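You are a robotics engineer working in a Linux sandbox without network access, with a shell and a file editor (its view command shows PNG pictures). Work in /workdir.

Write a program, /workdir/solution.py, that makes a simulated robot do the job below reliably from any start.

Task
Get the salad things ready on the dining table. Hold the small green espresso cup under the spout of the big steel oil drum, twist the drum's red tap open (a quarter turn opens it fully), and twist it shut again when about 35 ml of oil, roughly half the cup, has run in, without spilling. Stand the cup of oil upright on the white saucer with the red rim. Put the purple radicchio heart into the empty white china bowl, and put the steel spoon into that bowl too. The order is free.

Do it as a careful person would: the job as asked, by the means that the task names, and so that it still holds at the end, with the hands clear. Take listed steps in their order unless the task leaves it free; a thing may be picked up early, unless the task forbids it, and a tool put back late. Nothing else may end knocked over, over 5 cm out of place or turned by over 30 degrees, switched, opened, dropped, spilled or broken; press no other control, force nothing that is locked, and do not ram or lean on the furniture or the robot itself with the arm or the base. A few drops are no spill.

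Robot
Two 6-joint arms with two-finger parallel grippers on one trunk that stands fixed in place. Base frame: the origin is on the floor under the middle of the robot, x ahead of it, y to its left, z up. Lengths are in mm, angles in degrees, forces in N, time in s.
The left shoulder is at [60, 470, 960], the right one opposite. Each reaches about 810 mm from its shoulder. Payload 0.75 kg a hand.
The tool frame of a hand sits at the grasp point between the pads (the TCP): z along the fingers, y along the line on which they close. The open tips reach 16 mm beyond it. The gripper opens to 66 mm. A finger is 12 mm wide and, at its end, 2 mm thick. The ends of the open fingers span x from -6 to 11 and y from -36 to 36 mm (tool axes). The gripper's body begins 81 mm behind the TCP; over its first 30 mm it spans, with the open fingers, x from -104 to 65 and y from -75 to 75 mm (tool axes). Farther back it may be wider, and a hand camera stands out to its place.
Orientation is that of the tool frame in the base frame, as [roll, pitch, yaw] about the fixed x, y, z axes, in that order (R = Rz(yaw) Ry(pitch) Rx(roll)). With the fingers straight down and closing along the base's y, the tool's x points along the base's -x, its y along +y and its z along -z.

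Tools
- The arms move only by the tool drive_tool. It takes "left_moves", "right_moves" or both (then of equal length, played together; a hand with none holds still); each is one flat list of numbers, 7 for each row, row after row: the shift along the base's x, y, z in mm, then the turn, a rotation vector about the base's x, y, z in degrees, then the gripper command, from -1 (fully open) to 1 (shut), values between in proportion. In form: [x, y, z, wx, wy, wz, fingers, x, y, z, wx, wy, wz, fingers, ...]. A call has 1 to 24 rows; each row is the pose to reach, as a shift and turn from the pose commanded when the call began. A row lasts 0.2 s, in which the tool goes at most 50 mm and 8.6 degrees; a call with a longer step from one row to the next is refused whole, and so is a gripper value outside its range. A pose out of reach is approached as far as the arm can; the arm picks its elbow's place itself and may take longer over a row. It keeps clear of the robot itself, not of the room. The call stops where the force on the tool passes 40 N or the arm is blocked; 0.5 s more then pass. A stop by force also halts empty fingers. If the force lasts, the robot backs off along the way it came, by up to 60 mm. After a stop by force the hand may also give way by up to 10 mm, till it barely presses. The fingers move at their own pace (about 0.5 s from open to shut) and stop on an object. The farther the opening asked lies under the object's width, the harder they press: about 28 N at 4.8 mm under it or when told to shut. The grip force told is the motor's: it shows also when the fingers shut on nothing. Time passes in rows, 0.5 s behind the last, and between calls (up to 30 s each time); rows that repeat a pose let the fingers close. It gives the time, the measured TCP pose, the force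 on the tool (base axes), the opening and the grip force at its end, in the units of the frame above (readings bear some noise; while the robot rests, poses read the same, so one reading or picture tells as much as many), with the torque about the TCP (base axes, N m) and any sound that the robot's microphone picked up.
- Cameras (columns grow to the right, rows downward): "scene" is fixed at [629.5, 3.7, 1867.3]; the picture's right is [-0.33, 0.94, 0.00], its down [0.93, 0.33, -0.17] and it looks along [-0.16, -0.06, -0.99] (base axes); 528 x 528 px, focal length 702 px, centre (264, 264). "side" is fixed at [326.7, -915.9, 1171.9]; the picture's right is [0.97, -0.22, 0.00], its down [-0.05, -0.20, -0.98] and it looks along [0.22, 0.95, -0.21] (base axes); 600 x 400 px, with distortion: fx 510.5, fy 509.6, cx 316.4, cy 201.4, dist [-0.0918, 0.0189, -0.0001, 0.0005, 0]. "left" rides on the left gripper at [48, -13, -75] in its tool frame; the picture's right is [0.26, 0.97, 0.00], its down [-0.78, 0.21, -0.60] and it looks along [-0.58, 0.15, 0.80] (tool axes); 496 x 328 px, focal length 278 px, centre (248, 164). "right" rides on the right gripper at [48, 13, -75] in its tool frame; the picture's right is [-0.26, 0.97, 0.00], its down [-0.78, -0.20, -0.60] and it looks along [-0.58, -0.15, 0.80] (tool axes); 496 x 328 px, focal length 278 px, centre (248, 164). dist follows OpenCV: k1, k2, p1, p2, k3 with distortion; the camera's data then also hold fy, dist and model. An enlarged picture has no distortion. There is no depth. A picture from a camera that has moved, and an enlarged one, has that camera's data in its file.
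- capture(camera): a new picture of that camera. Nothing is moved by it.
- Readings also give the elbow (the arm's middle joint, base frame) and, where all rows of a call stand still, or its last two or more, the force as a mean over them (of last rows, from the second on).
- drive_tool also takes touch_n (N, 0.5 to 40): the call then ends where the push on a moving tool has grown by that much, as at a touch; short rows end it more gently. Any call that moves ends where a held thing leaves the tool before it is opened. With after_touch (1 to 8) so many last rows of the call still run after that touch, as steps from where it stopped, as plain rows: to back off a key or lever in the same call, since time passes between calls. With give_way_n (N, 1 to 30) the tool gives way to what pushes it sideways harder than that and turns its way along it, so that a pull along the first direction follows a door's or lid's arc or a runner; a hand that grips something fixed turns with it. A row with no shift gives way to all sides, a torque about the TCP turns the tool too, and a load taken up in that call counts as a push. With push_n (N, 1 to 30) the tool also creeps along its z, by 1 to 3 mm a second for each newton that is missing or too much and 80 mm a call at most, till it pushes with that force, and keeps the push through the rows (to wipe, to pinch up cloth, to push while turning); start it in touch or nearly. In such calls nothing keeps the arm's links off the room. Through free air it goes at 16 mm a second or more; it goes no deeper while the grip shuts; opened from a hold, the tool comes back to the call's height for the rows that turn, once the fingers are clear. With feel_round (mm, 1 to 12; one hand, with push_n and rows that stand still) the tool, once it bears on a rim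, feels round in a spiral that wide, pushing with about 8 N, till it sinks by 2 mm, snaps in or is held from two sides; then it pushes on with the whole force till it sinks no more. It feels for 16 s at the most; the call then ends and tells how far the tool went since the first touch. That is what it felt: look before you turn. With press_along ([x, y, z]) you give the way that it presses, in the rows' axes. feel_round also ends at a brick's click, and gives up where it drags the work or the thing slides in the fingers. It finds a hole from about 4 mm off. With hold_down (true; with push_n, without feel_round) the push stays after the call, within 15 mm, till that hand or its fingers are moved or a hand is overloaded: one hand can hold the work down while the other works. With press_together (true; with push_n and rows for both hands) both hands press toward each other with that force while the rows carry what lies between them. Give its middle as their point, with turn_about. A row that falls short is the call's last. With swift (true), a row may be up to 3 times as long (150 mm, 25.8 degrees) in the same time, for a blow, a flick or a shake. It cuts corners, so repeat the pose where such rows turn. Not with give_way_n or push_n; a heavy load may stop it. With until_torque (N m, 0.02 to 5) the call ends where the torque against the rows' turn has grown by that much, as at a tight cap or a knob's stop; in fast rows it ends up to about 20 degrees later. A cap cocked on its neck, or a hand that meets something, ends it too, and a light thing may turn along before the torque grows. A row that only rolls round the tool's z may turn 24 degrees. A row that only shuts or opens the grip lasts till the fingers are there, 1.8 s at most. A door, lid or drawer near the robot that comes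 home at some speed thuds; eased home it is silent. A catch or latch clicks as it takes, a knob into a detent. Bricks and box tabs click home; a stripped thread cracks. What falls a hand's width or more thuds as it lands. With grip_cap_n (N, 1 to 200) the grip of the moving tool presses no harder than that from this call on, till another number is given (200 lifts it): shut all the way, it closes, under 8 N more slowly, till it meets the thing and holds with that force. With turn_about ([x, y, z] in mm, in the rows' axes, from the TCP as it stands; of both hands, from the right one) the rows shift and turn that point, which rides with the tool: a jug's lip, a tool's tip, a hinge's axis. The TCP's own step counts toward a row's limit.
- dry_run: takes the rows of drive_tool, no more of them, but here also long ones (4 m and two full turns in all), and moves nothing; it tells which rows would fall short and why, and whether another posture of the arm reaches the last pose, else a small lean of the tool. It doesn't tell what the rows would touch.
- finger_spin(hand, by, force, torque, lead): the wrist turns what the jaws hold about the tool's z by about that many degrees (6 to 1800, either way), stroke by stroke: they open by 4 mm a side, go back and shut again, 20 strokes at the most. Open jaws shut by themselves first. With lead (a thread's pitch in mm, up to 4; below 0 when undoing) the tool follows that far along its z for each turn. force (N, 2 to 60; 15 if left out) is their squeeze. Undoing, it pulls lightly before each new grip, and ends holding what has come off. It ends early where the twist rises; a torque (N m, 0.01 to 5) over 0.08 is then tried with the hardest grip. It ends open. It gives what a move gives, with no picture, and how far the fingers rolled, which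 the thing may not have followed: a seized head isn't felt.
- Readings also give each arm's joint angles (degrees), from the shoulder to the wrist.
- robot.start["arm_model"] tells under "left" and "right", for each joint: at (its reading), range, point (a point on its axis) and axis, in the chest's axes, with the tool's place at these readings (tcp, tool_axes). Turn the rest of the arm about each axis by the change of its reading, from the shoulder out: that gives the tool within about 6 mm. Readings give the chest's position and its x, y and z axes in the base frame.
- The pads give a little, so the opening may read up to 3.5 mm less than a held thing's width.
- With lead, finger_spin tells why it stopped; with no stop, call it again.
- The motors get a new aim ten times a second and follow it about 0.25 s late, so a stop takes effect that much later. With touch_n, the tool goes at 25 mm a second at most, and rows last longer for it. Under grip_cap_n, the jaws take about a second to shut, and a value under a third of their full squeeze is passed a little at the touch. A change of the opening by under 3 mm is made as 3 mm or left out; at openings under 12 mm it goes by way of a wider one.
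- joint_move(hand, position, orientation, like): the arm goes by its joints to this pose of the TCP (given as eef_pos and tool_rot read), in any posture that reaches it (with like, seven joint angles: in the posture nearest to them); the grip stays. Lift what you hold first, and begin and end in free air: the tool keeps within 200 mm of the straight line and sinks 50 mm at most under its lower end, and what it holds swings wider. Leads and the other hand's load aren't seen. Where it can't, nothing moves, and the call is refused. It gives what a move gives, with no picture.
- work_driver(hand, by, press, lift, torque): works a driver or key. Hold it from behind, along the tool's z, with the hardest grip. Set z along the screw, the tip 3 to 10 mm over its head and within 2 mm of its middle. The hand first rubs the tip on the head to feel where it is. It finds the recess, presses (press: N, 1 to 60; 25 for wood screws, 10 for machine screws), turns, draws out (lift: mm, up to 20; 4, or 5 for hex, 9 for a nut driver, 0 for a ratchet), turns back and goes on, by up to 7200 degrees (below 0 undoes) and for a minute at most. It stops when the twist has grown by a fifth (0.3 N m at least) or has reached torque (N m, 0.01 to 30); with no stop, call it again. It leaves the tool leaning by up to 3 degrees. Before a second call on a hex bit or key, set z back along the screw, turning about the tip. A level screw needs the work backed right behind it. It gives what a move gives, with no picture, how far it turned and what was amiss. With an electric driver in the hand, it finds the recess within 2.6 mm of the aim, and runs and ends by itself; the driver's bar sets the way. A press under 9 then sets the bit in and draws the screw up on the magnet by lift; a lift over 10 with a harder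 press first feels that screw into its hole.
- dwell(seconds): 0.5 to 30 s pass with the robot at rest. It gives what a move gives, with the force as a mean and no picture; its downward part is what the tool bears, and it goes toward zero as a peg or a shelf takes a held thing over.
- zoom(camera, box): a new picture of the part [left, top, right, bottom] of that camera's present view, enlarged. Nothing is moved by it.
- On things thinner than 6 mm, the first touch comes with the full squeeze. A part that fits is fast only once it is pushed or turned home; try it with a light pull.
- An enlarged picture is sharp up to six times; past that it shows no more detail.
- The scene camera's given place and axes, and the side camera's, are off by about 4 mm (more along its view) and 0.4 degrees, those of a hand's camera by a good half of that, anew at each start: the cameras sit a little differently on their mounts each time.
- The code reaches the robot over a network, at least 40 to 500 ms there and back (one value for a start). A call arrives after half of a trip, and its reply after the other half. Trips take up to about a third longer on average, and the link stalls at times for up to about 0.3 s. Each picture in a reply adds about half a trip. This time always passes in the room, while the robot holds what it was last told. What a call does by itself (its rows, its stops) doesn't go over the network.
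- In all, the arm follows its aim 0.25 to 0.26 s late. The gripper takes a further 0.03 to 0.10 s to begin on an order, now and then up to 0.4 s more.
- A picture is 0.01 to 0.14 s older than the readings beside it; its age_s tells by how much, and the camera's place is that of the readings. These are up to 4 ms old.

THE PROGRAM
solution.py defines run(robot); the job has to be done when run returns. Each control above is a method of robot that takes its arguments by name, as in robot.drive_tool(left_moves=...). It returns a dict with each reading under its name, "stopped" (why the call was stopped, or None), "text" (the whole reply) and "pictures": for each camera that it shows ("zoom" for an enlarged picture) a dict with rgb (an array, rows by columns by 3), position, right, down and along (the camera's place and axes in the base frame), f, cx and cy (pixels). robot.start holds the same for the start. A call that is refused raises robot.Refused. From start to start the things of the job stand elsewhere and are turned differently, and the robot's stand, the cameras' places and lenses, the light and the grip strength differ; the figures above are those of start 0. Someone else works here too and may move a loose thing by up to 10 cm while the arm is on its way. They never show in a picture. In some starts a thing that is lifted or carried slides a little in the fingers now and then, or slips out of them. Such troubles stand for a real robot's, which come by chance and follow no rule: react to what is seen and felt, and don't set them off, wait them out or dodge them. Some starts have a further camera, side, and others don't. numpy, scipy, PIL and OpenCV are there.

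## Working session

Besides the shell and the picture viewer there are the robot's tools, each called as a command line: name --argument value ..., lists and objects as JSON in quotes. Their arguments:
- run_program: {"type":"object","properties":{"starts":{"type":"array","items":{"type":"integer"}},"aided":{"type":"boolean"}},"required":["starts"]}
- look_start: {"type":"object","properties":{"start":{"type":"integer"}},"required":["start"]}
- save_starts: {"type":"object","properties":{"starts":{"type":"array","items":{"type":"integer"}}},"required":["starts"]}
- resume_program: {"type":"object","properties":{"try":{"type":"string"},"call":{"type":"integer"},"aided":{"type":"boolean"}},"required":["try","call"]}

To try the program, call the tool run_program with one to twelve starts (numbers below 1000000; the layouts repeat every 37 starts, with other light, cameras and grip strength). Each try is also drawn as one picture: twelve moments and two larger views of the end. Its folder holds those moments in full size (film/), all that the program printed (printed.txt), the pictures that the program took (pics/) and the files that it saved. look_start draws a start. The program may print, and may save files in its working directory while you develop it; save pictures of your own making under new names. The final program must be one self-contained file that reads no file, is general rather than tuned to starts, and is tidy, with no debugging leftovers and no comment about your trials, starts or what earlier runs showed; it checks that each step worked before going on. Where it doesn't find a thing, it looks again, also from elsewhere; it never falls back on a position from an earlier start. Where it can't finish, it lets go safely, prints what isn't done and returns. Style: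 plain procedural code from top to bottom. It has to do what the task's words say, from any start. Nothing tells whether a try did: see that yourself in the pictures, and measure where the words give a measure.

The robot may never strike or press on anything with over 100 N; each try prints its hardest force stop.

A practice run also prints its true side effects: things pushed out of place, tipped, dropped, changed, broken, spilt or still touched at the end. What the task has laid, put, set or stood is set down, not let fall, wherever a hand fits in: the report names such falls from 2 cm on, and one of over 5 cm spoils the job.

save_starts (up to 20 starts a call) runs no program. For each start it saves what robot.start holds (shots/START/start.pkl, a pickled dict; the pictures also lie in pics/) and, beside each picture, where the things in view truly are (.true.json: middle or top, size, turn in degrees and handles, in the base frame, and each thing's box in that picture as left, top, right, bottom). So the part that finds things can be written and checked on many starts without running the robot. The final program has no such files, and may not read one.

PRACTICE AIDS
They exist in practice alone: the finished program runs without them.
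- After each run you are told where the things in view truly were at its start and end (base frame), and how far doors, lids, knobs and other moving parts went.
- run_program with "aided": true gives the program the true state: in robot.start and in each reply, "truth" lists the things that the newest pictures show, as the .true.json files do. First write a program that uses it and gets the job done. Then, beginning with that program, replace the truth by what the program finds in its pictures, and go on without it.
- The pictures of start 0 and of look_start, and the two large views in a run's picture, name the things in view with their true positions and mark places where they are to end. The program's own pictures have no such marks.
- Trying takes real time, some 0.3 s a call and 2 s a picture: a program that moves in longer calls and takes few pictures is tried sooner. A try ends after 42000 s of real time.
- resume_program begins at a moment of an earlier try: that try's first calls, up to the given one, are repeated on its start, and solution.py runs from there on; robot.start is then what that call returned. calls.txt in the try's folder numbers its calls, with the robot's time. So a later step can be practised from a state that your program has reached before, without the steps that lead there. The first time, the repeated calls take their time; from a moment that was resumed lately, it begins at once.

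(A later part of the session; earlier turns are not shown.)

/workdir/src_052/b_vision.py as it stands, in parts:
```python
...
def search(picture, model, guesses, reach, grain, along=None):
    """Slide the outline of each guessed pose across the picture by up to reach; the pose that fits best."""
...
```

```bash
cd /workdir; grep -H TILTFIT runs/066_start*/log.txt | cut -c1-150; echo; awk '/OIL/{n=NR} {a[NR]=$0} END{for(i=n;i<=NR;i++)print a[i]}' runs/066_start249/log.txt | cut -c1-230
```

```text
runs/066_start212/log.txt:[83 136s] TILTFIT [542.4 171.2 845.1   0.   -5.  -15.2] q0.69
runs/066_start212/log.txt:[179 296s] TILTFIT [417.6  71.6 846.9   0.   -2.1   4.6] q0.59
runs/066_start213/log.txt:[85 156s] TILTFIT [546.2 110.9 846.6  -0.    1.6   0.9] q0.56
runs/066_start213/log.txt:[184 341s] TILTFIT [374.2   9.6 857.5  -0.   -3.7  -7.9] q0.60
runs/066_start214/log.txt:[92 174s] TILTFIT [544.7 114.4 847.8  -0.   -6.6 -11.4] q0.75
runs/066_start214/log.txt:[187 359s] TILTFIT [418.2 -33.2 853.6   0.   -5.1  -0.6] q0.70
runs/066_start215/log.txt:[84 157s] TILTFIT [546.2 122.4 843.   -0.   -6.7 -10.5] q0.74
runs/066_start215/log.txt:[178 330s] TILTFIT [405.4   5.7 853.3  -0.    2.1  -1.2] q0.54
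runs/066_start216/log.txt:[83 152s] TILTFIT [440.5 123.8 828.   -0.    0.9  -0.5] q1.01
runs/066_start216/log.txt:[105 198s] TILTFIT [549.4 113.6 849.4  -0.   -2.3  -9.6] q0.69
runs/066_start216/log.txt:[196 373s] TILTFIT [457.1 -46.7 858.4  -0.   -3.7  -8.1] q0.73
runs/066_start217/log.txt:[84 148s] TILTFIT [613.5 101.5 842.9   0.   -4.8 -11.9] q0.72
runs/066_start217/log.txt:[217 382s] TILTFIT [423.3  25.4 849.6  -0.    4.4  -3.5] q0.72
runs/066_start218/log.txt:[84 154s] TILTFIT [550.8 136.5 847.    0.   -7.6  -7.8] q0.55
runs/066_start218/log.txt:[177 329s] TILTFIT [422.7  19.8 849.3   0.    2.3   7.1] q0.54
runs/066_start219/log.txt:[93 156s] TILTFIT [377.3  86.  824.2   0.    2.3   3.8] q0.98
runs/066_start219/log.txt:[115 195s] TILTFIT [545.5 111.8 839.6   0.   -2.  -11.2] q0.71
runs/066_start219/log.txt:[214 354s] TILTFIT [418.8 -16.7 850.1   0.   11.6   3. ] q0.42
runs/066_start220/log.txt:[95 186s] TILTFIT [557.5 115.7 798.1   0.  -22.2 -14.7] q0.64
runs/066_start220/log.txt:[96 186s] TILTFIT [559.9 117.5 798.1  -0.  -11.1 -15.5] q0.65
runs/066_start221/log.txt:[84 136s] TILTFIT [558.7 119.9 846.9   0.   -4.2  -3.1] q0.66
runs/066_start221/log.txt:[104 171s] TILTFIT [559.4 117.6 840.6   0.    3.5   3.9] q0.59
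runs/066_start221/log.txt:[198 327s] TILTFIT [398.4   1.4 860.   -0.    3.4   7.6] q0.42
runs/066_start249/log.txt:[138 259s] TILTFIT [546.1 167.3 847.6   0.   -4.1  -8.8] q0.66
runs/066_start249/log.txt:[233 430s] TILTFIT [390.5  65.8 831.8   0.  -46.6 -41.4] q1.03
runs/066_start258/log.txt:[90 154s] TILTFIT [555.4 119.1 853.3  -0.   -6.5  -1.4] q0.61
runs/066_start258/log.txt:[183 308s] TILTFIT [397.4  -3.4 851.   -0.    6.6  -1.7] q0.65

[211 384s] OIL 34.3 [595.  137.9 816.6  -0.   -2.8  -3.8] elev 47 {'name': 'espresso cup', 'centre': [598.0, 152.0, 821.0], 'size': [77.0, 55.0, 52.0], 'yaw': 113.0, 'tilt': 1, 'foot_top_z': [794.0, 848.0]}
[212 387s]   r 8 at [ 561.    -6.7 1027.7] [ 69.  17. 180.] err [1.1 0.4 1.6] rot 0.3 gap 65.8 q [34. 37. 68. 83. 34. 87.] F [19. 14. -4.] sag [1.8 0.5] 
[215 396s]   r 26 at [ 367.7 -415.8 1071.1] [10. 53.  0.] err [-2.5 -0.5 11.2] rot 1.9 gap 65.8 q [ 10. -32. 125.   0.  50.  -0.] F [12.  4.  4.] sag [0.9 0.3] 
[217 399s]   l 7 at [601.7 138.1 827.5] [-31.  33.  -1.] err [ 1.4 -1.6  3.7] rot 0.2 gap 52.4 q [32. 43. 90.  0. -9.  1.] F [-13.   8.   8.] sag [1.8 0.2] 
[218 402s]   l 7 at [602.9 137.  827.3] [-32.  33.  -1.] err [ 2.6 -2.7  9.5] rot 1.1 gap 52.4 q [ 31.  43.  90.  -2. -10.   3.] F [-5.  2. 10.] sag [1.8 0.2] 
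[219 403s]   l 2 at [603.  136.6 827.5] [-32.  33.  -2.] err [ 0.  -0.7  0.6] rot 0.3 gap 52.4 q [ 31.  43.  90.  -4. -10.   5.] F [-7.  3.  7.] sag [1.8 0.2] 
[219 403s] touch True
[220 404s]   l 4 at [600.7 138.8 827.9] [-32.  34.  -2.] err [ 0.4 -0.9 -3.1] rot 0.5 gap 52.4 q [31. 42. 90. -2. -9.  3.] F [ 15. -11. -12.] sag [1.8 0.2] 
[221 405s]   l 2 at [601.  137.9 829. ] [-32.  34.  -2.] err [-1.8  0.3 -1.5] rot 0.8 gap 52.4 q [31. 42. 90. -3. -8.  5.] F [-4.  1. -7.] sag [1.8 0.3] 
[222 406s]   l 2 at [601.8 137.4 830.4] [-32.  34.  -2.] err [-0.3  0.1 -0.2] rot 0.1 gap 52.4 q [31. 42. 89. -3. -8.  5.] F [-2.  3. -6.] sag [1.8 0.4] 
[223 409s]   swivel l [ -1.4  -5.  -10.4 -16.7 -23.3 -29.6 -35.  -38.6 -40.  -40. ] -> -37.9 at [581.2 105.8 830.2] gap 52.4 dq [3.4, 0.0, 0.0, -0.2, -0.7, 0.5, 1.0] F [-4.  6.  0.] tap 0.0 [608.0, 141.0, 902.0]
[224 409s] top saucer [402.7  90.7 803.1   0.4] q0.79 true [ 410.   83.  803. -155.    0.] err [-7.3  7.7  0.1]
[225 412s]   l 8 at [578.1 106.5 842.3] [-36.  36.  -3.] err [ -3.1   0.7 -15.9] rot 2.2 gap 52.4 q [ 35.  40.  89. -10.  -3.  13.] F [  5.  -4. -15.] sag [2.1 0.3] 
[226 417s]   l 24 at [409.4  80.7 866.4] [-48.  33.  -0.] err [ 2.6 -1.6  6.5] rot 0.5 gap 54.5 q [ 48.  23. 119.   0. -20.   0.] F [ 11. -10.  -8.] sag [1.7 0.2] 
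[227 417s] top saucer [373.3  85.6 803.1   0.2] q0.70 true [ 380.   81.  803. -167.    0.] err [-6.7  4.6  0.1]
[227 417s] stayed saucer False
[228 423s]   l 24 at [576.4 101.2 854.1] [-29.  32.  -1.] err [ 0.2 -6.2 11.8] rot 1.2 gap 54.5 q [ 38.  40.  90.  42. -10. -37.] F [-14.   5.  11.] sag [1.2 0.2] 
[229 423s] top saucer [372.6  88.8 803.2  -0.3] q0.75 true [ 380.   81.  803. -167.    0.] err [-7.4  7.8  0.2]
[231 430s]   l 28 at [378.6  81.5 857.7] [-51.  34.  -1.] err [ 1.7  1.1 -2.2] rot 0.8 gap 54.5 q [ 51.  22. 124.  -0. -22.   1.] F [ 10. -11.  -9.] sag [1.4 0.2] 
[231 430s] stayed saucer True
[232 430s] top cup [389.9  68.9 848.2   1.6] q0.47 true [393.8  62.5 825.   73.   65. ] err [-3.9  6.4 23.2]
[233 430s] TILTFIT [390.5  65.8 831.8   0.  -46.6 -41.4] q1.03
[235 438s]   l 26 at [401.9  56.5 864.2] [ 150.   83. -161.] err [ 1.1 -0.  -5. ] rot 0.4 gap 54.5 q [50. 48. 52.  2. 86.  1.] F [-14.  15.   0.] sag [1.8 0.2] 
[236 440s]   l 7 at [403.7  56.7 856.1] [ 147.   83. -165.] err [ 1.8  0.2 -0.1] rot 0.4 gap 54.5 q [50. 49. 52.  2. 86.  1.] F [ 3. -2.  5.] sag [1.8 0.2] 
[237 442s]   l 6 at [404.   55.1 851.9] [ 151.   84. -161.] err [ 2.1 -1.4  1.7] rot 0.5 gap 54.5 q [50. 49. 52.  2. 84.  1.] F [ 14. -16.   1.] sag [1.8 0.2] 
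[238 444s]   l 7 at [403.1  53.6 848.3] [ 153.   84. -159.] err [ 1.2 -2.9  4.1] rot 0.5 gap 54.5 q [50. 50. 53.  2. 84.  1.] F [ 2. -2. 11.] sag [1.8 0.2] 
[239 447s]   l 8 at [403.5  52.8 844.3] [ 152.   84. -160.] err [ 1.6 -3.7  6.1] rot 0.8 gap 55.2 q [50. 50. 53.  2. 83.  1.] F [ 2. -4. 12.] sag [1.8 0.2] 
[240 449s]   l 9 at [405.2  51.2 843.6] [ 153.   84. -158.] err [ 3.3 -5.3 11.4] rot 1.2 gap 55.2 q [50. 50. 53.  2. 83.  1.] F [ 10. -14.  17.] sag [1.8 0.2] 
[241 450s]   l 2 at [406.   50.4 843.8] [ 152.   84. -160.] err [ 1.1 -0.6 -0.2] rot 0.3 gap 55.3 q [50. 50. 52.  2. 83.  1.] F [-12.  14.   5.] sag [1.8 0.2] 
[241 450s] touch True
[243 454s]   l 7 at [409.1  48.  908.9] [ 148.   84. -163.] err [ 0.1 -0.8 -4.8] rot 0.6 gap 65.9 q [50. 50. 40.  2. 96.  1.] F [ -2.   2. -10.] sag [1.8 0.2] 
[245 461s]   l 26 at [ 368.2  415.6 1066. ] [-10.  54.   0.] err [-2.   0.3  6.1] rot 1.1 gap 65.9 q [ 10. -31. 125.   0.  50.   0.] F [11. -2.  6.] sag [1.1 0.2] 
[247 462s] top saucer [409.3  75.  803.2   0.6] q0.12 true [ 334.   79.  803. -174.    0.] err [75.3 -4.   0.2]
[249 462s] top saucer [327.   86.6 803.    0.6] q0.81 true [ 334.   79.  803. -174.    0.] err [-7.   7.6  0. ]
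[250 462s] top cup [352.9  87.  824.   -0.2] q0.36 true [406.7  43.2 814.   78.   57. ] err [-53.8  43.8  10. ]
[250 462s] on saucer False None {'name': 'espresso cup', 'centre': [409.0, 54.0, 814.0], 'size': [77.0, 55.0, 52.0], 'yaw': 78.0, 'tilt': 57, 'foot_top_z': [761.0, 867.0]}
[251 462s] top saucer [327.1  86.7 803.1   1.2] q0.80 true [ 334.   79.  803. -174.    0.] err [-6.9  7.7  0.1]
[252 462s] top lever [603.1 147.8 904.  225.5] q1.00 true [ 608.  141.  904. -135.    0.] err [-4.9  6.8 -0. ]
[253 462s] top cup [381.4  70.9 816.    1.2] q0.49 true [406.7  43.2 814.   78.   57. ] err [-25.3  27.6   2. ]
[254 462s] top cup [395.2  60.2 816.    1.3] q0.53 true [406.7  43.2 814.   78.   57. ] err [-11.5  17.    2. ]
[254 462s] top cup [446.9  22.7 816.   -1.4] q0.09 true [406.7  43.2 814.   78.   57. ] err [ 40.2 -20.6   2. ]
[255 462s] top cup [436.8  14.9 816.    1.7] q0.10 true [406.7  43.2 814.   78.   57. ] err [ 30.1 -28.3   2. ]
[255 462s] top cup [396.5  56.3 816.   -6.2] q0.38 true [406.7  43.2 814.   78.   57. ] err [-10.2  13.1   2. ]
[256 462s] top cup [395.1  60.1 816.    2.1] q0.53 true [406.7  43.2 814.   78.   57. ] err [-11.7  16.8   2. ]
[257 470s]   r 16 at [ 363.2 -165.2 1011.8] [59. 90. 14.] err [-0.9  0.7  1.8] rot 0.5 gap 65.8 q [45. 14. 81.  0. 85. -0.] F [-11. -13.  -7.] sag [1.3 0.4] 
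[258 470s] top cup [506.  102.9 816.   -2. ] q0.04 true [406.7  43.2 814.   78.   57. ] err [99.3 59.6  2. ]
[259 474s]   r 16 at [ 367.7 -415.8 1069.2] [ 9. 53. -1.] err [-2.5 -0.5  9.3] rot 1.5 gap 65.8 q [ 10. -31. 125.  -1.  50.   0.] F [11.  4.  5.] sag [0.9 0.3] 
[261 475s] top cup [524.7  99.7 816.    2. ] q0.11 true [406.7  43.2 814.   78.   57. ] err [118.   56.4   2. ]
[262 479s]   r 16 at [ 459.1 -308.8 1011.8] [33. 89. 11.] err [0.4 0.1 1.8] rot 0.5 gap 65.8 q [22. 14. 81.  0. 85. -0.] F [-15.  -7.  -7.] sag [1.3 0.5] 
[263 479s] top cup [ 835.6 -183.   816.     0. ] q0.00 true [406.7  43.2 814.   78.   57. ] err [ 428.8 -226.2    2. ]
[264 483s]   r 16 at [ 368.2 -414.5 1068.6] [10. 54. -0.] err [-2.   0.8  8.7] rot 1.1 gap 65.8 q [ 10. -31. 124.  -0.  51.   0.] F [11.  3.  7.] sag [0.9 0.2] 
[266 484s] top cup [ 819.  -201.4  816.    -5.9] q0.04 true [406.7  43.2 814.   78.   57. ] err [ 412.2 -244.6    2. ]
[267 489s]   l 17 at [ 347.   150.5 1011.6] [-66.  90. -18.] err [-0.7  0.1  1.6] rot 0.4 gap 65.9 q [48. 14. 81.  0. 85.  0.] F [-12.  13.  -6.] sag [1.3 0.6] 
[268 489s] top cup [374.3  73.3 816.    5.7] q0.35 true [406.7  43.2 814.   78.   57. ] err [-32.4  30.1   2. ]
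[269 493s]   l 17 at [ 369.   416.1 1068.8] [-10.  54.   0.] err [-1.2  0.8  8.9] rot 1.5 gap 65.9 q [ 10. -31. 125.   0.  50.  -1.] F [11. -3.  7.] sag [0.9 0.3] 
[271 494s] top cup [394.6  59.3 816.    0.6] q0.49 true [406.7  43.2 814.   78.   57. ] err [-12.2  16.1   2. ]
[272 494s] top lever [603.1 147.8 904.  225.4] q1.00 true [ 608.  141.  904. -135.    0.] err [-4.9  6.8 -0. ]
[272 494s] lever angle -0.0
[272 494s] end
```

View /workdir/runs/066_start249/film.png

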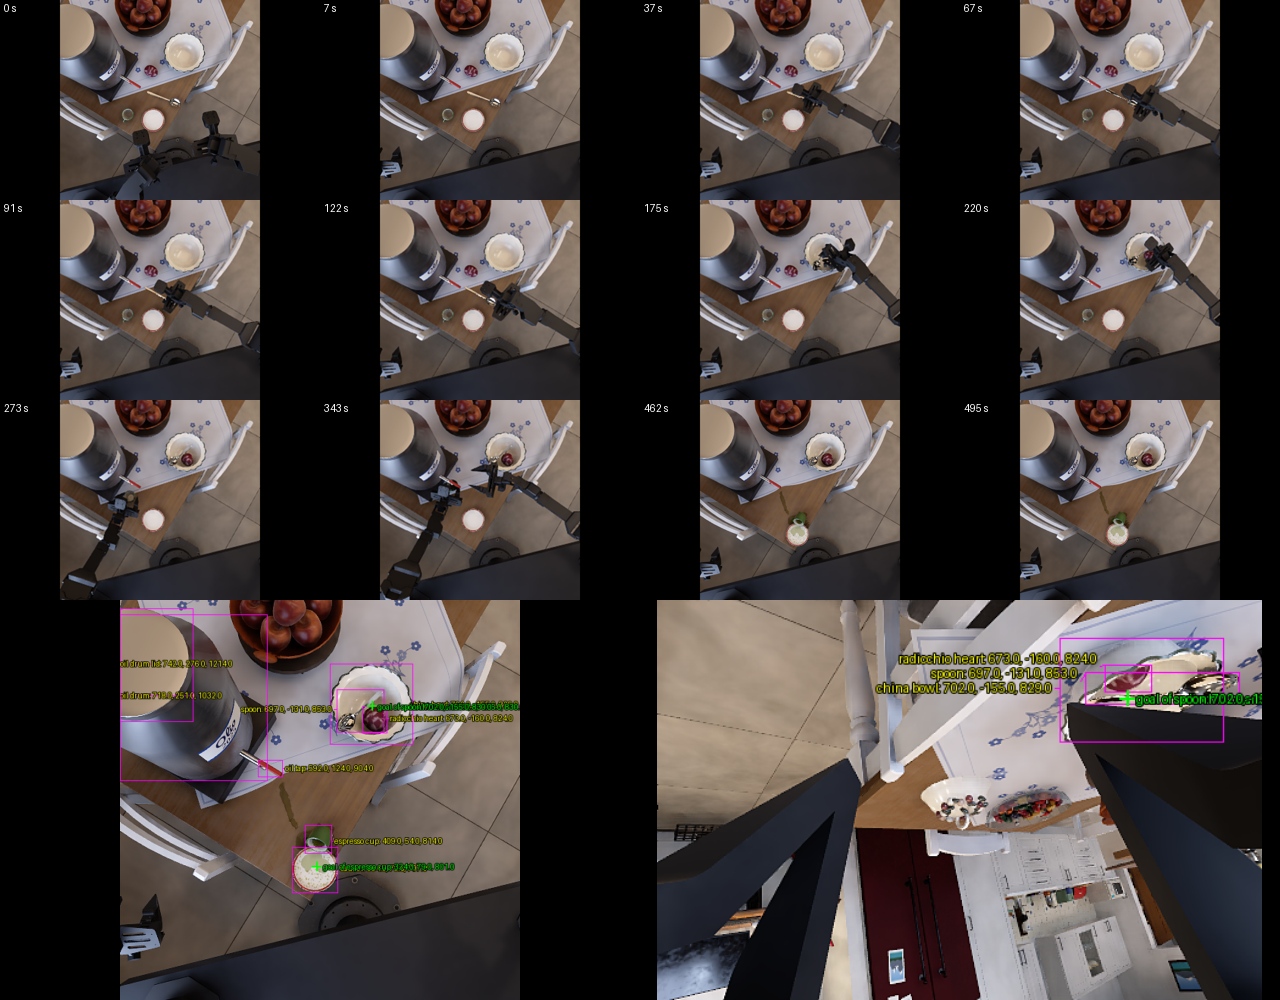

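```bash
cd /workdir; awk '/in bowl radicchio/{n=NR} {a[NR]=$0} END{for(i=n;i<=NR;i++)print a[i]}' runs/066_start220/log.txt | head -90 | cut -c1-230
```

```text
[80 156s] in bowl radicchio True [ 672.5 -209.8  824.2   16.9    3.7    7. ] {'name': 'radicchio heart', 'centre': [665.0, -201.0, 842.0], 'size': [60.0, 75.0, 52.0], 'yaw': 106.0, 'tilt': 17, 'foot_top_z': [805.0, 880.0]}
[81 156s] top saucer [399.4 -40.1 803.1  -2.2] q0.97 true [397. -30. 803. 133.   0.] err [  2.4 -10.1   0.1]
[82 156s] top lever [608.8  63.2 904.  224.6] q1.00 true [ 608.   71.  904. -135.    0.] err [ 0.8 -7.8 -0. ]
[83 156s] top cup [451.6 110.3 816.1  -1.4] q1.00 true [450.9 119.4 816.  -50.    0. ] err [ 0.7 -9.2  0.1]
[85 166s]   l 27 at [374.9 132.6 892.5] [-17.  30.  -0.] err [ 0.4 -0.6  0.4] rot 0.4 gap 66.0 q [ 62.  16. 126.  75. -40. -42.] F [ 2. -0.  6.] sag [1.5 0.3] 
[86 168s]   l 5 at [394.  126.3 853.1] [-17.  30.  -0.] err [-2.1 -0.5 -0. ] rot 0.3 gap 66.0 q [ 60.  25. 123.  67. -41. -34.] F [-6. 10.  7.] sag [1.4 0.4] 
[87 168s] near cup [445.1 134.1 811.2 306.    0.1   0.6] q1.04 true [450.9 119.4 816.  -50.    0. ] err [-5.9 14.7 -4.8]
[88 168s] top cup [451.7 110.3 816.1  -1.3] q0.99 true [450.9 119.4 816.  -50.    0. ] err [ 0.8 -9.2  0.1]
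[88 168s] stayed cup True
[89 172s]   l 5 at [418.5 141.6 836.7] [-16.  31.   0.] err [-0.3 -0.3 -0.2] rot 0.5 gap 66.0 q [ 56.  28. 122.  60. -40. -30.] F [-9.  9.  5.] sag [1.4 0.2] 
[90 172s] near cup [447.5 134.4 810.9 306.    0.1   2.9] q1.09 true [450.9 119.4 816.  -50.    0. ] err [-3.4 15.  -5.1]
[91 175s]   l 8 at [445.4 136.4 822.8] [-17.  33.  -1.] err [-0.9  1.4 -2.2] rot 0.5 gap 66.0 q [ 52.  31. 117.  58. -34. -32.] F [-9.  8.  6.] sag [1.4 0.2] 
[92 178s] grip cup True 51.8 bias [-3.2 24.8 -7.8]
[93 181s]   l 8 at [445.7 137.2 850.2] [-17.  34.  -0.] err [-0.8  1.6 -2.1] rot 0.7 gap 53.8 q [ 51.  26. 117.  66. -31. -41.] F [  4.  -7. -11.] sag [1.4 0.2] 
[94 186s]   l 19 at [547.4 126.3 847.7] [-35.  34.  -0.] err [-1.6 -0.5 -4.5] rot 0.6 gap 53.8 q [ 35.  35. 101.   2. -11.  -2.] F [-14.   8.   3.] sag [1.7 0.2] 
[95 186s] TILTFIT [557.5 115.7 798.1   0.  -22.2 -14.7] q0.64
[96 186s] TILTFIT [559.9 117.5 798.1  -0.  -11.1 -15.5] q0.65
[97 190s]   l 7 at [549.6 125.4 846.1] [-35.  33.  -0.] err [ 2.2 -0.9  6.4] rot 0.9 gap 53.8 q [ 35.  35. 100.   3. -13.  -2.] F [-4.  3.  7.] sag [1.7 0.2] 
[98 192s]   l 9 at [550.5 124.7 846. ] [-34.  32.  -0.] err [ 3.1 -1.6 12.3] rot 1.4 gap 53.8 q [ 35.  36. 100.   3. -13.  -2.] F [-0.  3. 10.] sag [1.7 0.2] 
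[99 194s]   l 2 at [550.6 124.8 845.9] [-34.  33.  -0.] err [ 0.3 -0.   0.1] rot 0.2 gap 53.8 q [ 35.  36. 100.   4. -13.  -3.] F [ 2. -0.  2.] sag [1.7 0.2] 
[99 194s] touch True
[101 198s]   l 7 at [525.6 144.3 912.3] [-34.  32.  -0.] err [2.7 0.8 4.6] rot 0.4 gap 65.7 q [ 35.  23. 108.   8.  -8.  -8.] F [14. -7. -8.] sag [1.7 0.2] 
[102 204s]   l 20 at [ 366.9  417.3 1068.2] [-9. 53.  0.] err [-3.3  2.   8.3] rot 1.6 gap 65.7 q [ 10. -32. 125.  -0.  50.   0.] F [10. -3.  4.] sag [0.9 0.3] 
[105 209s]   l 7 at [ 344.   420.  1132.8] [-10.  54.  -0.] err [-4.8  0.8  7.1] rot 1.3 gap 65.7 q [ 10. -35. 115.   0.  64.  -0.] F [ 2. -2. -9.] sag [1.5 0.5] 
[106 211s]   l 8 at [ 369.7  415.5 1063.6] [-10.  54.  -0.] err [-0.5  0.2  3.7] rot 0.5 gap 65.7 q [ 10. -30. 125.   0.  50.  -0.] F [-1. -3.  9.] sag [1.2 0.3] 
[108 212s] top lever [608.2  62.8 904.  225.1] q1.00 true [ 608.   71.  904. -135.    0.] err [ 0.2 -8.2 -0. ]
[109 212s] top cup [584.3  71.7 816.   -1.7] q0.24 true [ 586.   105.8  811.  -117.    85. ] err [ -1.7 -34.1   5. ]
[110 212s] top cup [582.5  94.9 816.    4.6] q0.48 true [ 586.   105.8  811.  -117.    85. ] err [ -3.5 -10.9   5. ]
[110 212s] top cup [580.7  87.6 816.    0.6] q0.41 true [ 586.   105.8  811.  -117.    85. ] err [ -5.3 -18.2   5. ]
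[111 212s] top cup [582.5  94.9 816.   11.1] q0.48 true [ 586.   105.8  811.  -117.    85. ] err [ -3.5 -10.9   5. ]
[111 212s] top cup [588.2  90.5 816.    2.7] q0.09 true [ 586.   105.8  811.  -117.    85. ] err [  2.2 -15.3   5. ]
[112 212s] top cup [582.   94.6 816.    3.1] q0.48 true [ 586.   105.8  811.  -117.    85. ] err [ -3.9 -11.2   5. ]
[113 220s]   r 16 at [ 364.1 -166.4 1010.2] [72. 90. 27.] err [ 0.  -0.5  0.2] rot 0.2 gap 66.0 q [45. 14. 81.  0. 85. -0.] F [-13. -13.  -7.] sag [1.4 0.6] 
[114 220s] top cup [585.9  96.4 816.   -1.5] q0.37 true [ 586.   105.8  811.  -117.    85. ] err [-0.1 -9.5  5. ]
[115 225s]   r 16 at [ 367.2 -415.4 1069.6] [10. 53. -0.] err [-3.  -0.1  9.7] rot 1.5 gap 66.0 q [ 10. -32. 125.  -0.  50.   0.] F [12.  3.  7.] sag [0.9 0.4] 
[117 226s] top cup [582.   94.8 816.   25.4] q0.48 true [ 586.   105.8  811.  -117.    85. ] err [ -4. -11.   5.]
[118 230s]   r 16 at [ 458.4 -309.2 1010.5] [-50.  90. -72.] err [-0.3 -0.3  0.5] rot 0.3 gap 66.0 q [22. 14. 81. -0. 85.  0.] F [-16.  -7.  -7.] sag [1.4 0.5] 
[119 230s] top cup [ 838.7 -101.7  816.     0.8] q0.00 true [ 586.   105.8  811.  -117.    85. ] err [ 252.8 -207.5    5. ]
[120 235s]   r 16 at [ 369.4 -414.2 1069.5] [10. 54. -0.] err [-0.8  1.1  9.6] rot 1.4 gap 66.0 q [ 10. -31. 124.   0.  50.   0.] F [10.  3.  7.] sag [0.9 0.2] 
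[122 236s] top cup [841.9 -96.8 816.    0. ] q0.00 true [ 586.   105.8  811.  -117.    85. ] err [ 255.9 -202.6    5. ]
[123 241s]   l 17 at [ 349.   151.8 1011.6] [-14.  90.  34.] err [1.3 1.4 1.6] rot 0.5 gap 65.7 q [48. 14. 81. -0. 85.  0.] F [-11.  14.  -7.] sag [1.3 0.5] 
[124 241s] top cup [618.6 108.8 816.   -7.4] q0.30 true [ 586.   105.8  811.  -117.    85. ] err [32.6  3.   5. ]
[125 246s]   l 17 at [ 368.6  415.1 1068.7] [-10.  54.  -0.] err [-1.6 -0.2  8.8] rot 1.4 gap 65.7 q [ 10. -31. 125.   0.  50.  -0.] F [11. -3.  7.] sag [0.9 0.3] 
[127 248s] top cup [606.7 131.6 816.    5.5] q0.44 true [ 586.   105.8  811.  -117.    85. ] err [20.7 25.8  5. ]
[128 248s] top saucer [397.5 -41.2 803.2  -1.3] q0.94 true [397. -30. 803. 133.   0.] err [  0.5 -11.2   0.2]
[129 248s] top lever [609.2  63.9 904.  225.1] q1.00 true [ 608.   71.  904. -135.    0.] err [ 1.2 -7.1 -0. ]
[130 248s] top cup [584.2  72.2 816.   -4.6] q0.25 true [ 586.   105.8  811.  -117.    85. ] err [ -1.8 -33.6   5. ]
[131 248s] top cup [582.2  94.9 816.   25.1] q0.49 true [ 586.   105.8  811.  -117.    85. ] err [ -3.8 -10.9   5. ]
[131 248s] top cup [580.4  87.8 816.    1. ] q0.44 true [ 586.   105.8  811.  -117.    85. ] err [ -5.6 -18.    5. ]
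[132 248s] top cup [582.3  94.6 816.    5.9] q0.48 true [ 586.   105.8  811.  -117.    85. ] err [ -3.7 -11.3   5. ]
[132 248s] top cup [588.3  90.  816.    4.7] q0.09 true [ 586.   105.8  811.  -117.    85. ] err [  2.3 -15.8   5. ]
[133 248s] top cup [582.5  95.1 816.   19.5] q0.49 true [ 586.   105.8  811.  -117.    85. ] err [ -3.5 -10.7   5. ]
[134 257s]   r 16 at [ 365.  -166.9 1009.3] [ 11.  90. -34.] err [ 0.9 -1.  -0.7] rot 0.5 gap 66.0 q [45. 14. 81. -0. 84.  0.] F [-12. -14.  -7.] sag [1.4 0.6] 
[135 257s] top cup [583.7  94.2 816.   -2.1] q0.41 true [ 586.   105.8  811.  -117.    85. ] err [ -2.3 -11.6   5. ]
[136 262s]   r 16 at [ 368.8 -414.9 1069. ] [10. 53. -0.] err [-1.4  0.4  9.1] rot 1.6 gap 66.0 q [ 10. -31. 125.   0.  50.  -0.] F [11.  4.  7.] sag [0.9 0.4] 
[138 263s] top cup [582.3  94.9 816.   24. ] q0.47 true [ 586.   105.8  811.  -117.    85. ] err [ -3.7 -10.9   5. ]
[139 267s]   r 16 at [ 457.9 -310.4 1009.3] [  8.  90. -14.] err [-0.8 -1.5 -0.7] rot 0.4 gap 66.0 q [22. 14. 82. -0. 84. -0.] F [-17.  -7.  -8.] sag [1.2 0.8] 
[140 267s] top cup [ 835.8 -100.2  816.     0.4] q0.09 true [ 586.   105.8  811.  -117.    85. ] err [ 249.8 -206.     5. ]
[141 272s]   r 15 at [ 368.5 -414.7 1070.5] [10. 54.  0.] err [-1.7  0.6 10.6] rot 1.4 gap 66.0 q [ 10. -31. 124.  -0.  51.   0.] F [11.  3.  9.] sag [0.9 0.3] 
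[143 273s] top cup [ 851.4 -118.2  816.     0. ] q0.00 true [ 586.   105.8  811.  -117.    85. ] err [ 265.4 -224.     5. ]
[144 278s]   l 17 at [ 348.1  151.6 1012.1] [-74.  90. -27.] err [0.4 1.2 2.1] rot 0.5 gap 65.7 q [48. 14. 81.  0. 85.  0.] F [-12.  14.  -6.] sag [1.3 0.4] 
[145 278s] top cup [618.7 109.2 816.   -0.9] q0.31 true [ 586.   105.8  811.  -117.    85. ] err [32.7  3.4  5. ]
[146 283s]   l 17 at [ 368.1  415.1 1067.5] [-10.  54.   0.] err [-2.1 -0.2  7.6] rot 1.5 gap 65.7 q [ 10. -31. 125.  -0.  50.  -0.] F [11. -4.  7.] sag [0.9 0.4] 
[148 284s] top cup [605.5 132.8 816.    4.7] q0.41 true [ 586.   105.8  811.  -117.    85. ] err [19.5 27.   5. ]
[148 284s] end
```

View /workdir/runs/066_start220/film.png

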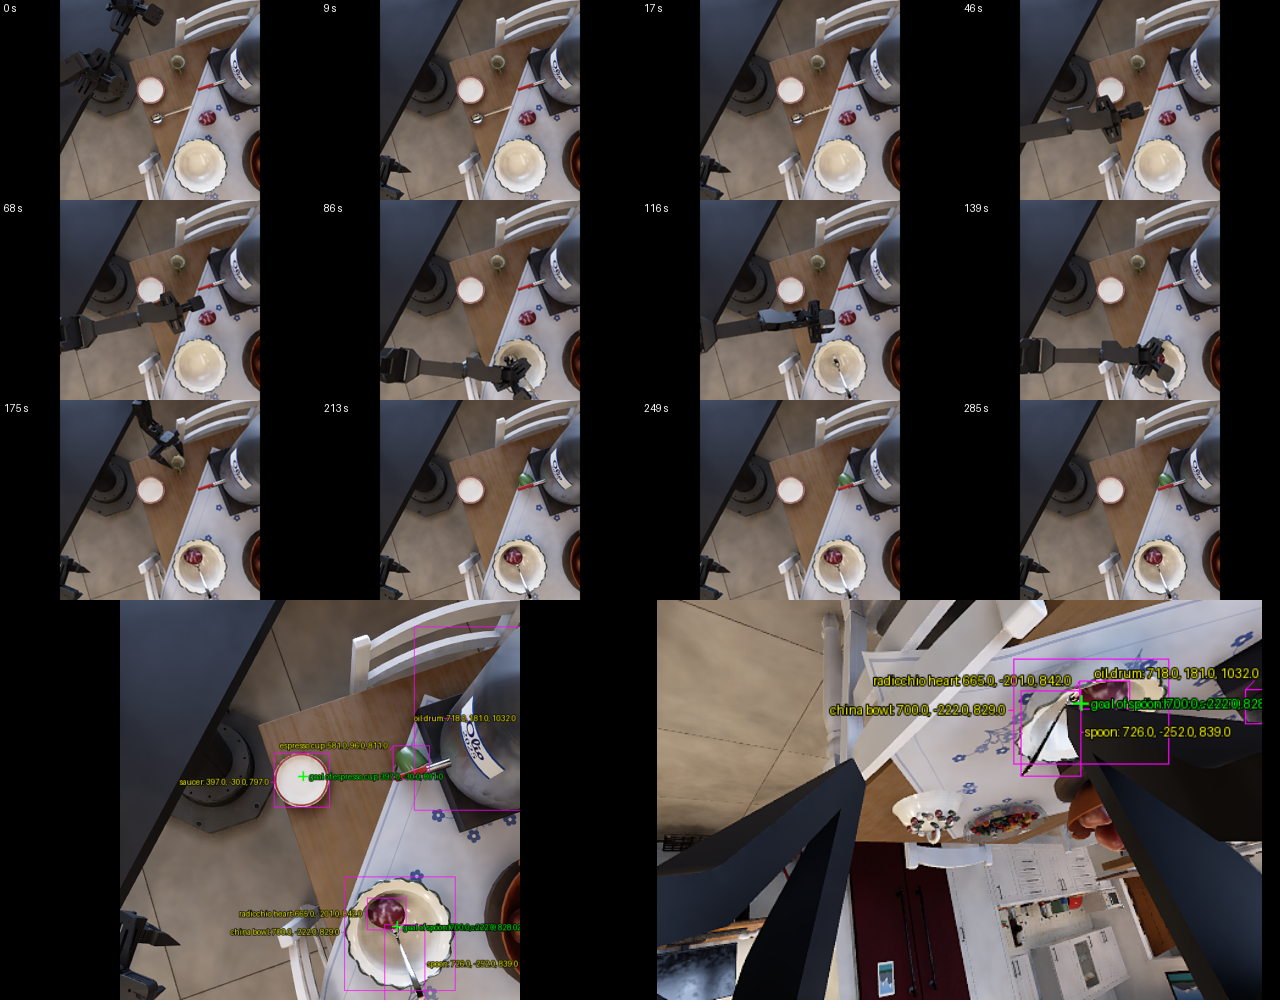

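```bash
cd /workdir; ls runs/066_start220/ | grep -i tilt; ls runs/066_start249/ | grep -i tilt; ls runs/066_start220/pics | grep left | head -20; ls runs/066_start249/pics | grep left | head -20; cat mont.py; cat tr12.py; cat tt1.py
```

```text
k095_tilt.pkl
k096_tilt.pkl
o095_08_tilt.png
o096_09_tilt.png
k138_tilt.pkl
k233_tilt.pkl
o138_12_tilt.png
o233_22_tilt.png
000_left.json
000_left.png
109_left.json
109_left.png
112_left.json
112_left.png
119_left.json
119_left.png
120_left.json
120_left.png
152_left.json
152_left.png
175_left.json
175_left.png
000_left.json
000_left.png
155_left.json
155_left.png
159_left.json
159_left.png
165_left.json
165_left.png
269_left.json
269_left.png
306_left.json
306_left.png
import sys,cv2,numpy as np,glob,os
out=sys.argv[1]; size=int(sys.argv[2]); cols=int(sys.argv[3]); files=sys.argv[4:]
ims=[]
for f in files:
    im=cv2.imread(f)
    h,w=im.shape[:2]; s=size/max(h,w)
    im=cv2.resize(im,(int(w*s),int(h*s)),interpolation=cv2.INTER_AREA if s<1 else cv2.INTER_CUBIC)
    c=np.zeros((size,size,3),np.uint8); c[:im.shape[0],:im.shape[1]]=im
    cv2.putText(c,os.path.basename(f),(4,16),0,0.55,(0,255,255),2)
    ims.append(c)
while len(ims)%cols: ims.append(np.zeros((size,size,3),np.uint8))
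cv2.imwrite(out,np.vstack([np.hstack(ims[i:i+cols]) for i in range(0,len(ims),cols)]))

# tipped cup in the hand: grip it steeply at the rim, rotate the hand back, pretend the usual grasp
def trial(robot):
    get_ready(robot); survey(robot,MODELS)
    for tilt,up in ((43,9),(28,6),(50,9)):
        find(robot,'cup'); c=things['cup'][:3].copy()
        off=np.abs(wrap(things['cup'][3]-heading_of(c-SHOULDER['left'])))
        tcp,axes=cup_grasp(c,0.0,CUP_DIP+tilt)
        say('TRIAL',tilt,'handle off',off,'strain',strain('left',tcp,axes))
        if not take_cup(robot,tcp+up*UP,axes): put_down(robot,'left'); continue
        lift_cup(robot,12.0)
        now=upright(c+10*UP); to=np.r_[c+10*UP,0,-tilt*axes[:2,1]]
        move(robot,'left',*carried(*pose('left'),now,to),step=10.0)
        robot.capture(camera='scene'); say('TRIAL tilted',D['T']['espresso cup'])
        r=stand_beside_spout(robot)
        robot.capture(camera='scene'); say('TRIAL after',r,D['T']['espresso cup'])
        put_down(robot,'left')
        if D['T']['espresso cup']['tilt']>10: return
        if pick_cup(robot) and lift_cup(robot,30.0): move_cup(robot,c+30*UP)
        put_down(robot,'left')
import glob,pickle,sys,time
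exec(''.join(open(f).read() for f in sorted(glob.glob('src/*.py'))))
np.set_printoptions(precision=1,suppress=True,linewidth=200)
cases=[]
for f in sorted(glob.glob('runs/%s_*/k*_tilt.pkl'%(sys.argv[1] if len(sys.argv)>1 else '*'))):
    p,T,th,A=pickle.load(open(f,'rb')); cases.append((f,p,A['left']))
im=cv2.imread('real_tilt.png')[...,::-1]
for x0,tcp,rot,gap in ((0,[555.2,13.2,846.5],[-171.3,53.7,143.1],50.6),(500,[563.2,90.6,854.4],[-171.7,54.6,151.5],48.8)):
    R=Rotation.from_euler('xyz',rot,degrees=True).as_matrix(); tcp=np.array(tcp)
    p=dict(rgb=cv2.resize(im[500:830,x0:x0+500],(496,328)),position=tcp+R@[48,-13,-75],right=R@unit([.26,.97,0]),down=R@unit([-.78,.21,-.6]),along=R@unit([-.58,.15,.8]),f=278.,cx=248.,cy=164.)
    p['seen']=~np.any([behind(p,spread(part,tcp,R),0.03) for part in hand_parts(gap)[:2]],0)
    cases.append(('real',p,dict(tcp=tcp,axes=R)))
ims=[]
for f,p,A in cases:
    tcp,axes=A['tcp'],A['axes']; out=[]
    for model in (MODELS['cup'],dict(MODELS['cup'],shade='flat green')):
        t0=time.time()
        guesses=[np.r_[tcp-20*UP+ahead*axes[:,2],0,-tilt*axes[:2,1]] for ahead in range(-14,22,7) for tilt in range(-10,61,10)]
        cup=search(p,model,guesses,25.0,1.2)
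        cup,q=fit(p,model,cup,cup,[10,10,10,0.1,15,15])
        out.append(f'q{q:.2f} tilt {length(cup[4:]):.0f} back {-cup[4:]@axes[:2,1]:.0f} at {(cup[:3]-tcp)@axes} {time.time()-t0:.1f}s')
    print(f,*out,sep=' | ')
    v=np.ascontiguousarray(p['rgb']).copy()
    for a in project(p,placed(contour(p,model,cup)[0],cup)): cv2.circle(v,(int(a.real),int(a.imag)),2,(0,255,255),-1)
    ims.append(cv2.resize(v,(310,205))[...,::-1])
while len(ims)%5: ims.append(ims[0]*0)
cv2.imwrite('m2.png',np.vstack([np.hstack(ims[i:i+5]) for i in range(0,len(ims),5)]))
```

```bash
cd /workdir; python3 mont.py m1.png 496 3 runs/066_start220/pics/112_left.png runs/066_start220/pics/119_left.png runs/066_start249/pics/165_left.png runs/066_start249/pics/269_left.png runs/066_start220/o095_08_tilt.png runs/066_start249/o233_22_tilt.png
```

```text
(no output)
```

View /workdir/m1.png

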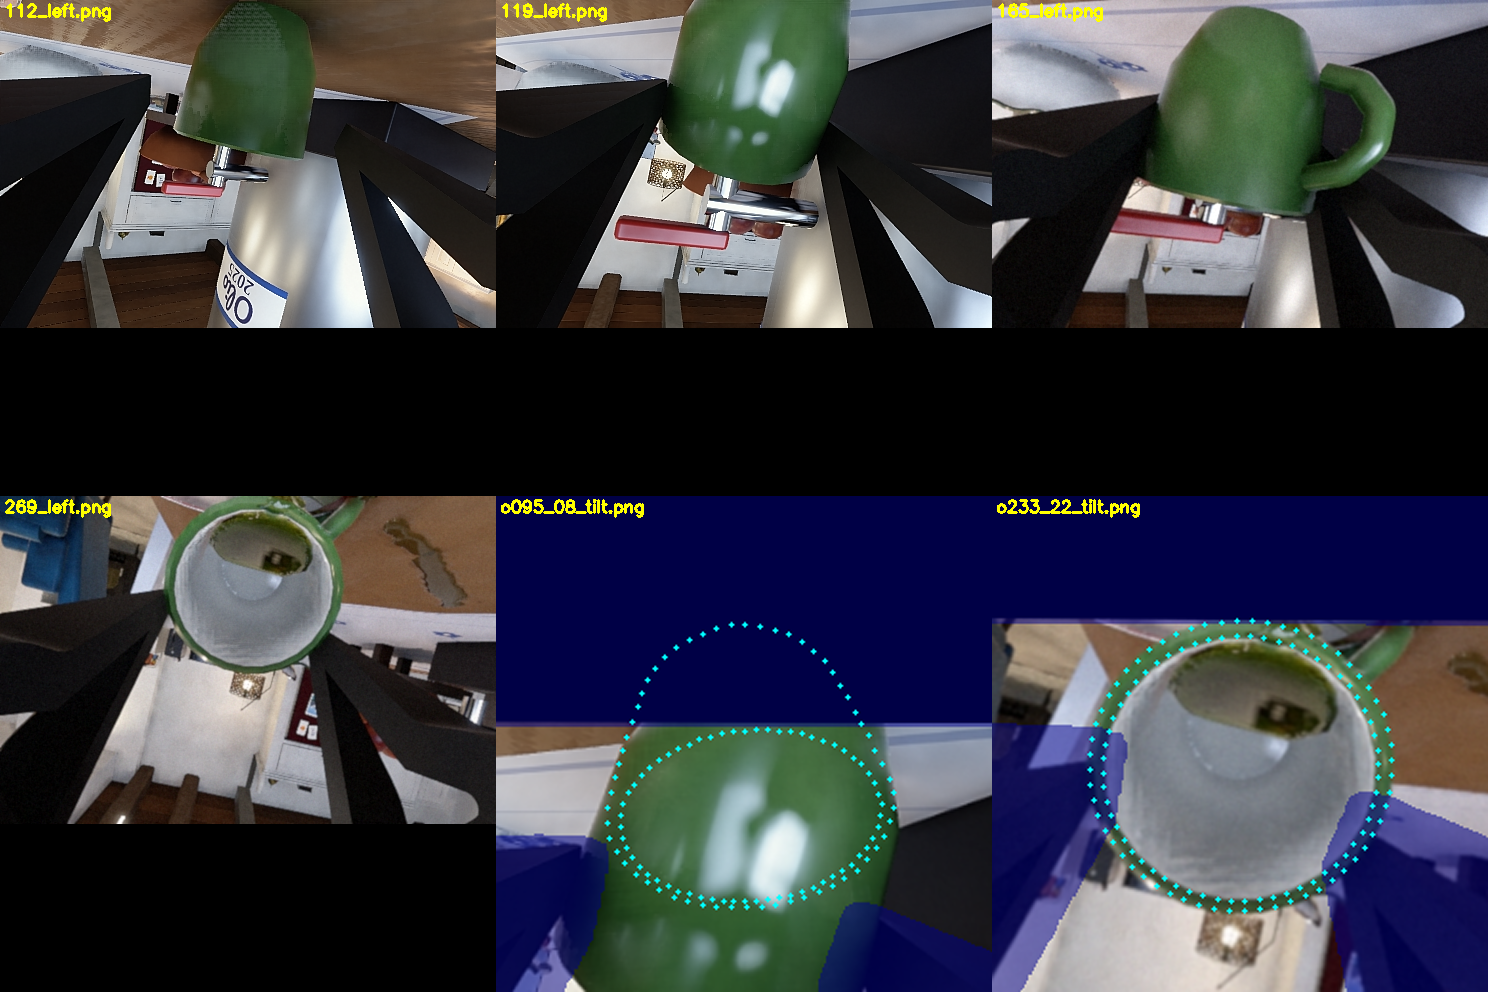

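```bash
cd /workdir; cat > gaps.py <<'E'
import glob,re
for f in sorted(glob.glob('runs/*/log.txt')):
    held=None; out=[]; n=0
    for l in open(f):
        m=re.search(r'grip cup True ([\d.]+)',l)
        if m: held=float(m[1]); n+=1; continue
        m=re.search(r'^\[(\d+) (\d+)s\]\s+(l \d+ at|swivel l).* gap ([\d.]+)',l)
        if m and held:
            g=float(m[4])
            if g>62: held=None
            elif abs(g-held)>0.6: out.append(f'{m[1]}:{held}->{g}'); held=g
    if out: print(f,n,*out)
E
python3 gaps.py; ls runs/066_start220/*.pkl | grep state;  ls runs/066_start249/*.pkl | grep state; cat tr13.py | head -20; cat runs/066_start220/text.txt | grep -A14 "^\[93\]" | head -40
```

```text
runs/031_start38/log.txt 2 78:53.5->54.5 88:53.7->52.4 159:52.4->51.8
runs/031_start63/log.txt 9 97:54.9->54.3
runs/034_start38/log.txt 2 175:52.7->51.6 179:51.6->51.0
runs/034_start44/log.txt 2 182:52.1->51.4
runs/034_start45/log.txt 8 90:52.1->52.8 155:52.4->53.6 185:54.3->52.4
runs/035_start55/log.txt 3 159:52.5->51.8
runs/035_start57/log.txt 3 172:52.4->51.3 202:54.7->53.9
runs/035_start59/log.txt 3 76:54.6->54.0
runs/035_start74/log.txt 3 207:52.2->51.5
runs/036_start58/log.txt 4 186:53.7->15.0
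runs/036_start61/log.txt 3 230:54.0->19.5 231:19.5->0.0
runs/036_start78/log.txt 3 77:52.3->51.5 194:55.0->54.2 198:54.2->53.4
runs/036_start80/log.txt 3 169:53.5->52.8
runs/036_start83/log.txt 3 81:52.0->51.3 185:51.0->50.0 218:52.7->51.7
runs/039_start58/log.txt 2 164:51.9->52.9
runs/039_start61/log.txt 2 90:51.9->51.3
runs/039_start92/log.txt 3 109:52.9->54.1
runs/044_start51/log.txt 2 93:53.8->52.5
runs/044_start58/log.txt 2 189:54.4->53.5
runs/045_start116/log.txt 3 134:53.6->52.8
runs/046_start113/log.txt 2 239:54.5->53.9 243:53.9->53.1
runs/046_start116/log.txt 3 231:51.8->50.8
runs/046_start117/log.txt 2 215:54.2->53.6
runs/047_start122/log.txt 4 234:52.1->50.6
runs/048_start126/log.txt 3 84:53.0->52.4
runs/048_start132/log.txt 2 187:54.6->53.8
runs/049_start137/log.txt 3 211:53.5->51.2
runs/049_start95/log.txt 8 81:53.3->54.4 117:54.0->53.3 141:53.8->54.4 188:53.5->52.5 190:52.5->51.4 281:53.1->52.5 287:52.5->51.4 315:53.3->52.5 318:52.5->51.2
runs/050_start149/log.txt 2 82:52.5->51.6
runs/050_start157/log.txt 4 116:52.4->53.2 210:52.8->52.0
runs/050_start158/log.txt 2 81:51.6->52.8
runs/050_start95/log.txt 2 82:52.5->53.5 95:53.5->54.6
runs/051_start162/log.txt 2 185:53.6->53.0
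runs/051_start172/log.txt 3 88:52.3->53.4 89:53.4->54.6 216:52.6->51.9
runs/051_start173/log.txt 2 100:51.4->50.8
runs/051_start174/log.txt 2 88:54.4->53.1 103:53.1->52.3
runs/051_start95/log.txt 2 79:53.1->54.2 92:53.8->54.6
runs/055_start27/log.txt 2 89:52.4->53.6
runs/055_start36/log.txt 3 222:51.4->50.6
runs/066_start218/log.txt 2 85:52.8->52.0
runs/066_start219/log.txt 3 126:51.6->52.4
runs/066_start220/log.txt 1 93:51.8->53.8
runs/066_start221/log.txt 3 96:51.8->53.1 98:53.1->52.5
runs/066_start249/log.txt 2 226:52.2->54.5 239:54.5->55.2
runs/066_start258/log.txt 2 97:52.6->51.1
runs/066_start220/state_014_survey.pkl
runs/066_start220/state_054_put_in_bowl.pkl
runs/066_start220/state_056_survey.pkl
runs/066_start220/state_080_put_in_bowl.pkl
runs/066_start220/state_081_survey.pkl
runs/066_start220/state_092_pick_cup.pkl
runs/066_start220/state_103_stand_beside_spout.pkl
runs/066_start220/state_128_survey.pkl
runs/066_start249/state_014_survey.pkl
runs/066_start249/state_096_put_in_bowl.pkl
runs/066_start249/state_098_survey.pkl
runs/066_start249/state_123_put_in_bowl.pkl
runs/066_start249/state_124_survey.pkl
runs/066_start249/state_135_pick_cup.pkl
runs/066_start249/state_148_stand_beside_spout.pkl
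runs/066_start249/state_157_hold_under_spout.pkl
runs/066_start249/state_174_feel_lever.pkl
runs/066_start249/state_186_measure_oil.pkl
runs/066_start249/state_199_measure_oil.pkl
runs/066_start249/state_211_measure_oil.pkl
runs/066_start249/state_223_fill_cup.pkl
runs/066_start249/state_223_work_tap.pkl
runs/066_start249/state_224_survey.pkl
runs/066_start249/state_229_survey.pkl
runs/066_start249/state_251_survey.pkl

import os,glob,re
def pick_state(robot,pattern):
    for f in sorted(glob.glob('/workdir/runs/'+pattern)):
        a=pickle.load(open(f,'rb'))[0]
        if all(length(a[h]['tcp']-robot.start[h+'_eef_pos'])<0.6 for h in a): return f
def trial(robot):
    f=pick_state(robot,'05[015]_*/state_*feel_lever.pkl'); say('STATE',f)
    restore(robot,f[len('/workdir/runs/'):-4])
    line_=[l for l in open(os.path.dirname(f)+'/log.txt') if '] felt [' in l][0]
    lever=np.array([float(x) for x in line_.split('felt [')[1].split(']')[0].split()])
    slant=fork_slant()
    piv=None
    for dx,dz in [(0,z) for z in (3,5,5,6,6,7,4,5)]+[(-5,5),(-5,6),(-6,5),(-7,4),(-7,6),(-8,5),(-8,4),(-9,5),(-6,7),(-8,6),(-9,3),(-7,5)]:
            robot.capture(camera='scene'); t=D['T']['oil tap']
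            yaw=heading_of(np.array(t['pivot'][:2])-D['T']['oil drum']['centre'][:2])
            if piv is None: piv,yaw0=np.array(t['pivot'][:2]),yaw
            base=lever.copy(); base[:2]+=np.array(t['pivot'][:2])-piv; base[3]+=wrap(yaw-yaw0)
            lv=base.copy(); lv[:3]+=dx*level(lv[3])+dz*UP
            ok=twist_tap(robot,lv,slant,2)
[93] clock: 181.2
left_eef_pos: [445.7, 137.2, 850.2]
left_tool_rot: [-179.4, 56.0, 164.1]
left_force: [4.1, -7.4, -11.0]
left_ft_torque: [0.08, -0.35, 0.11]
left_finger_gap: 53.8
left_grip_force: 14.6
left_joint angles: [51.4, 26.2, 0.0, 117.2, 65.7, -31.2, -40.6]
left_elbow: [176.1, 324.8, 1203.1]
right_eef_pos: [369.2, -415.7, 1056.7]
right_tool_rot: [-179.8, 34.4, -169.9]
right_force: [-2.0, -0.8, -0.6]
right_ft_torque: [0.03, -0.04, 0.0]
right_finger_gap: 66.0
right_grip_force: 0.1
```

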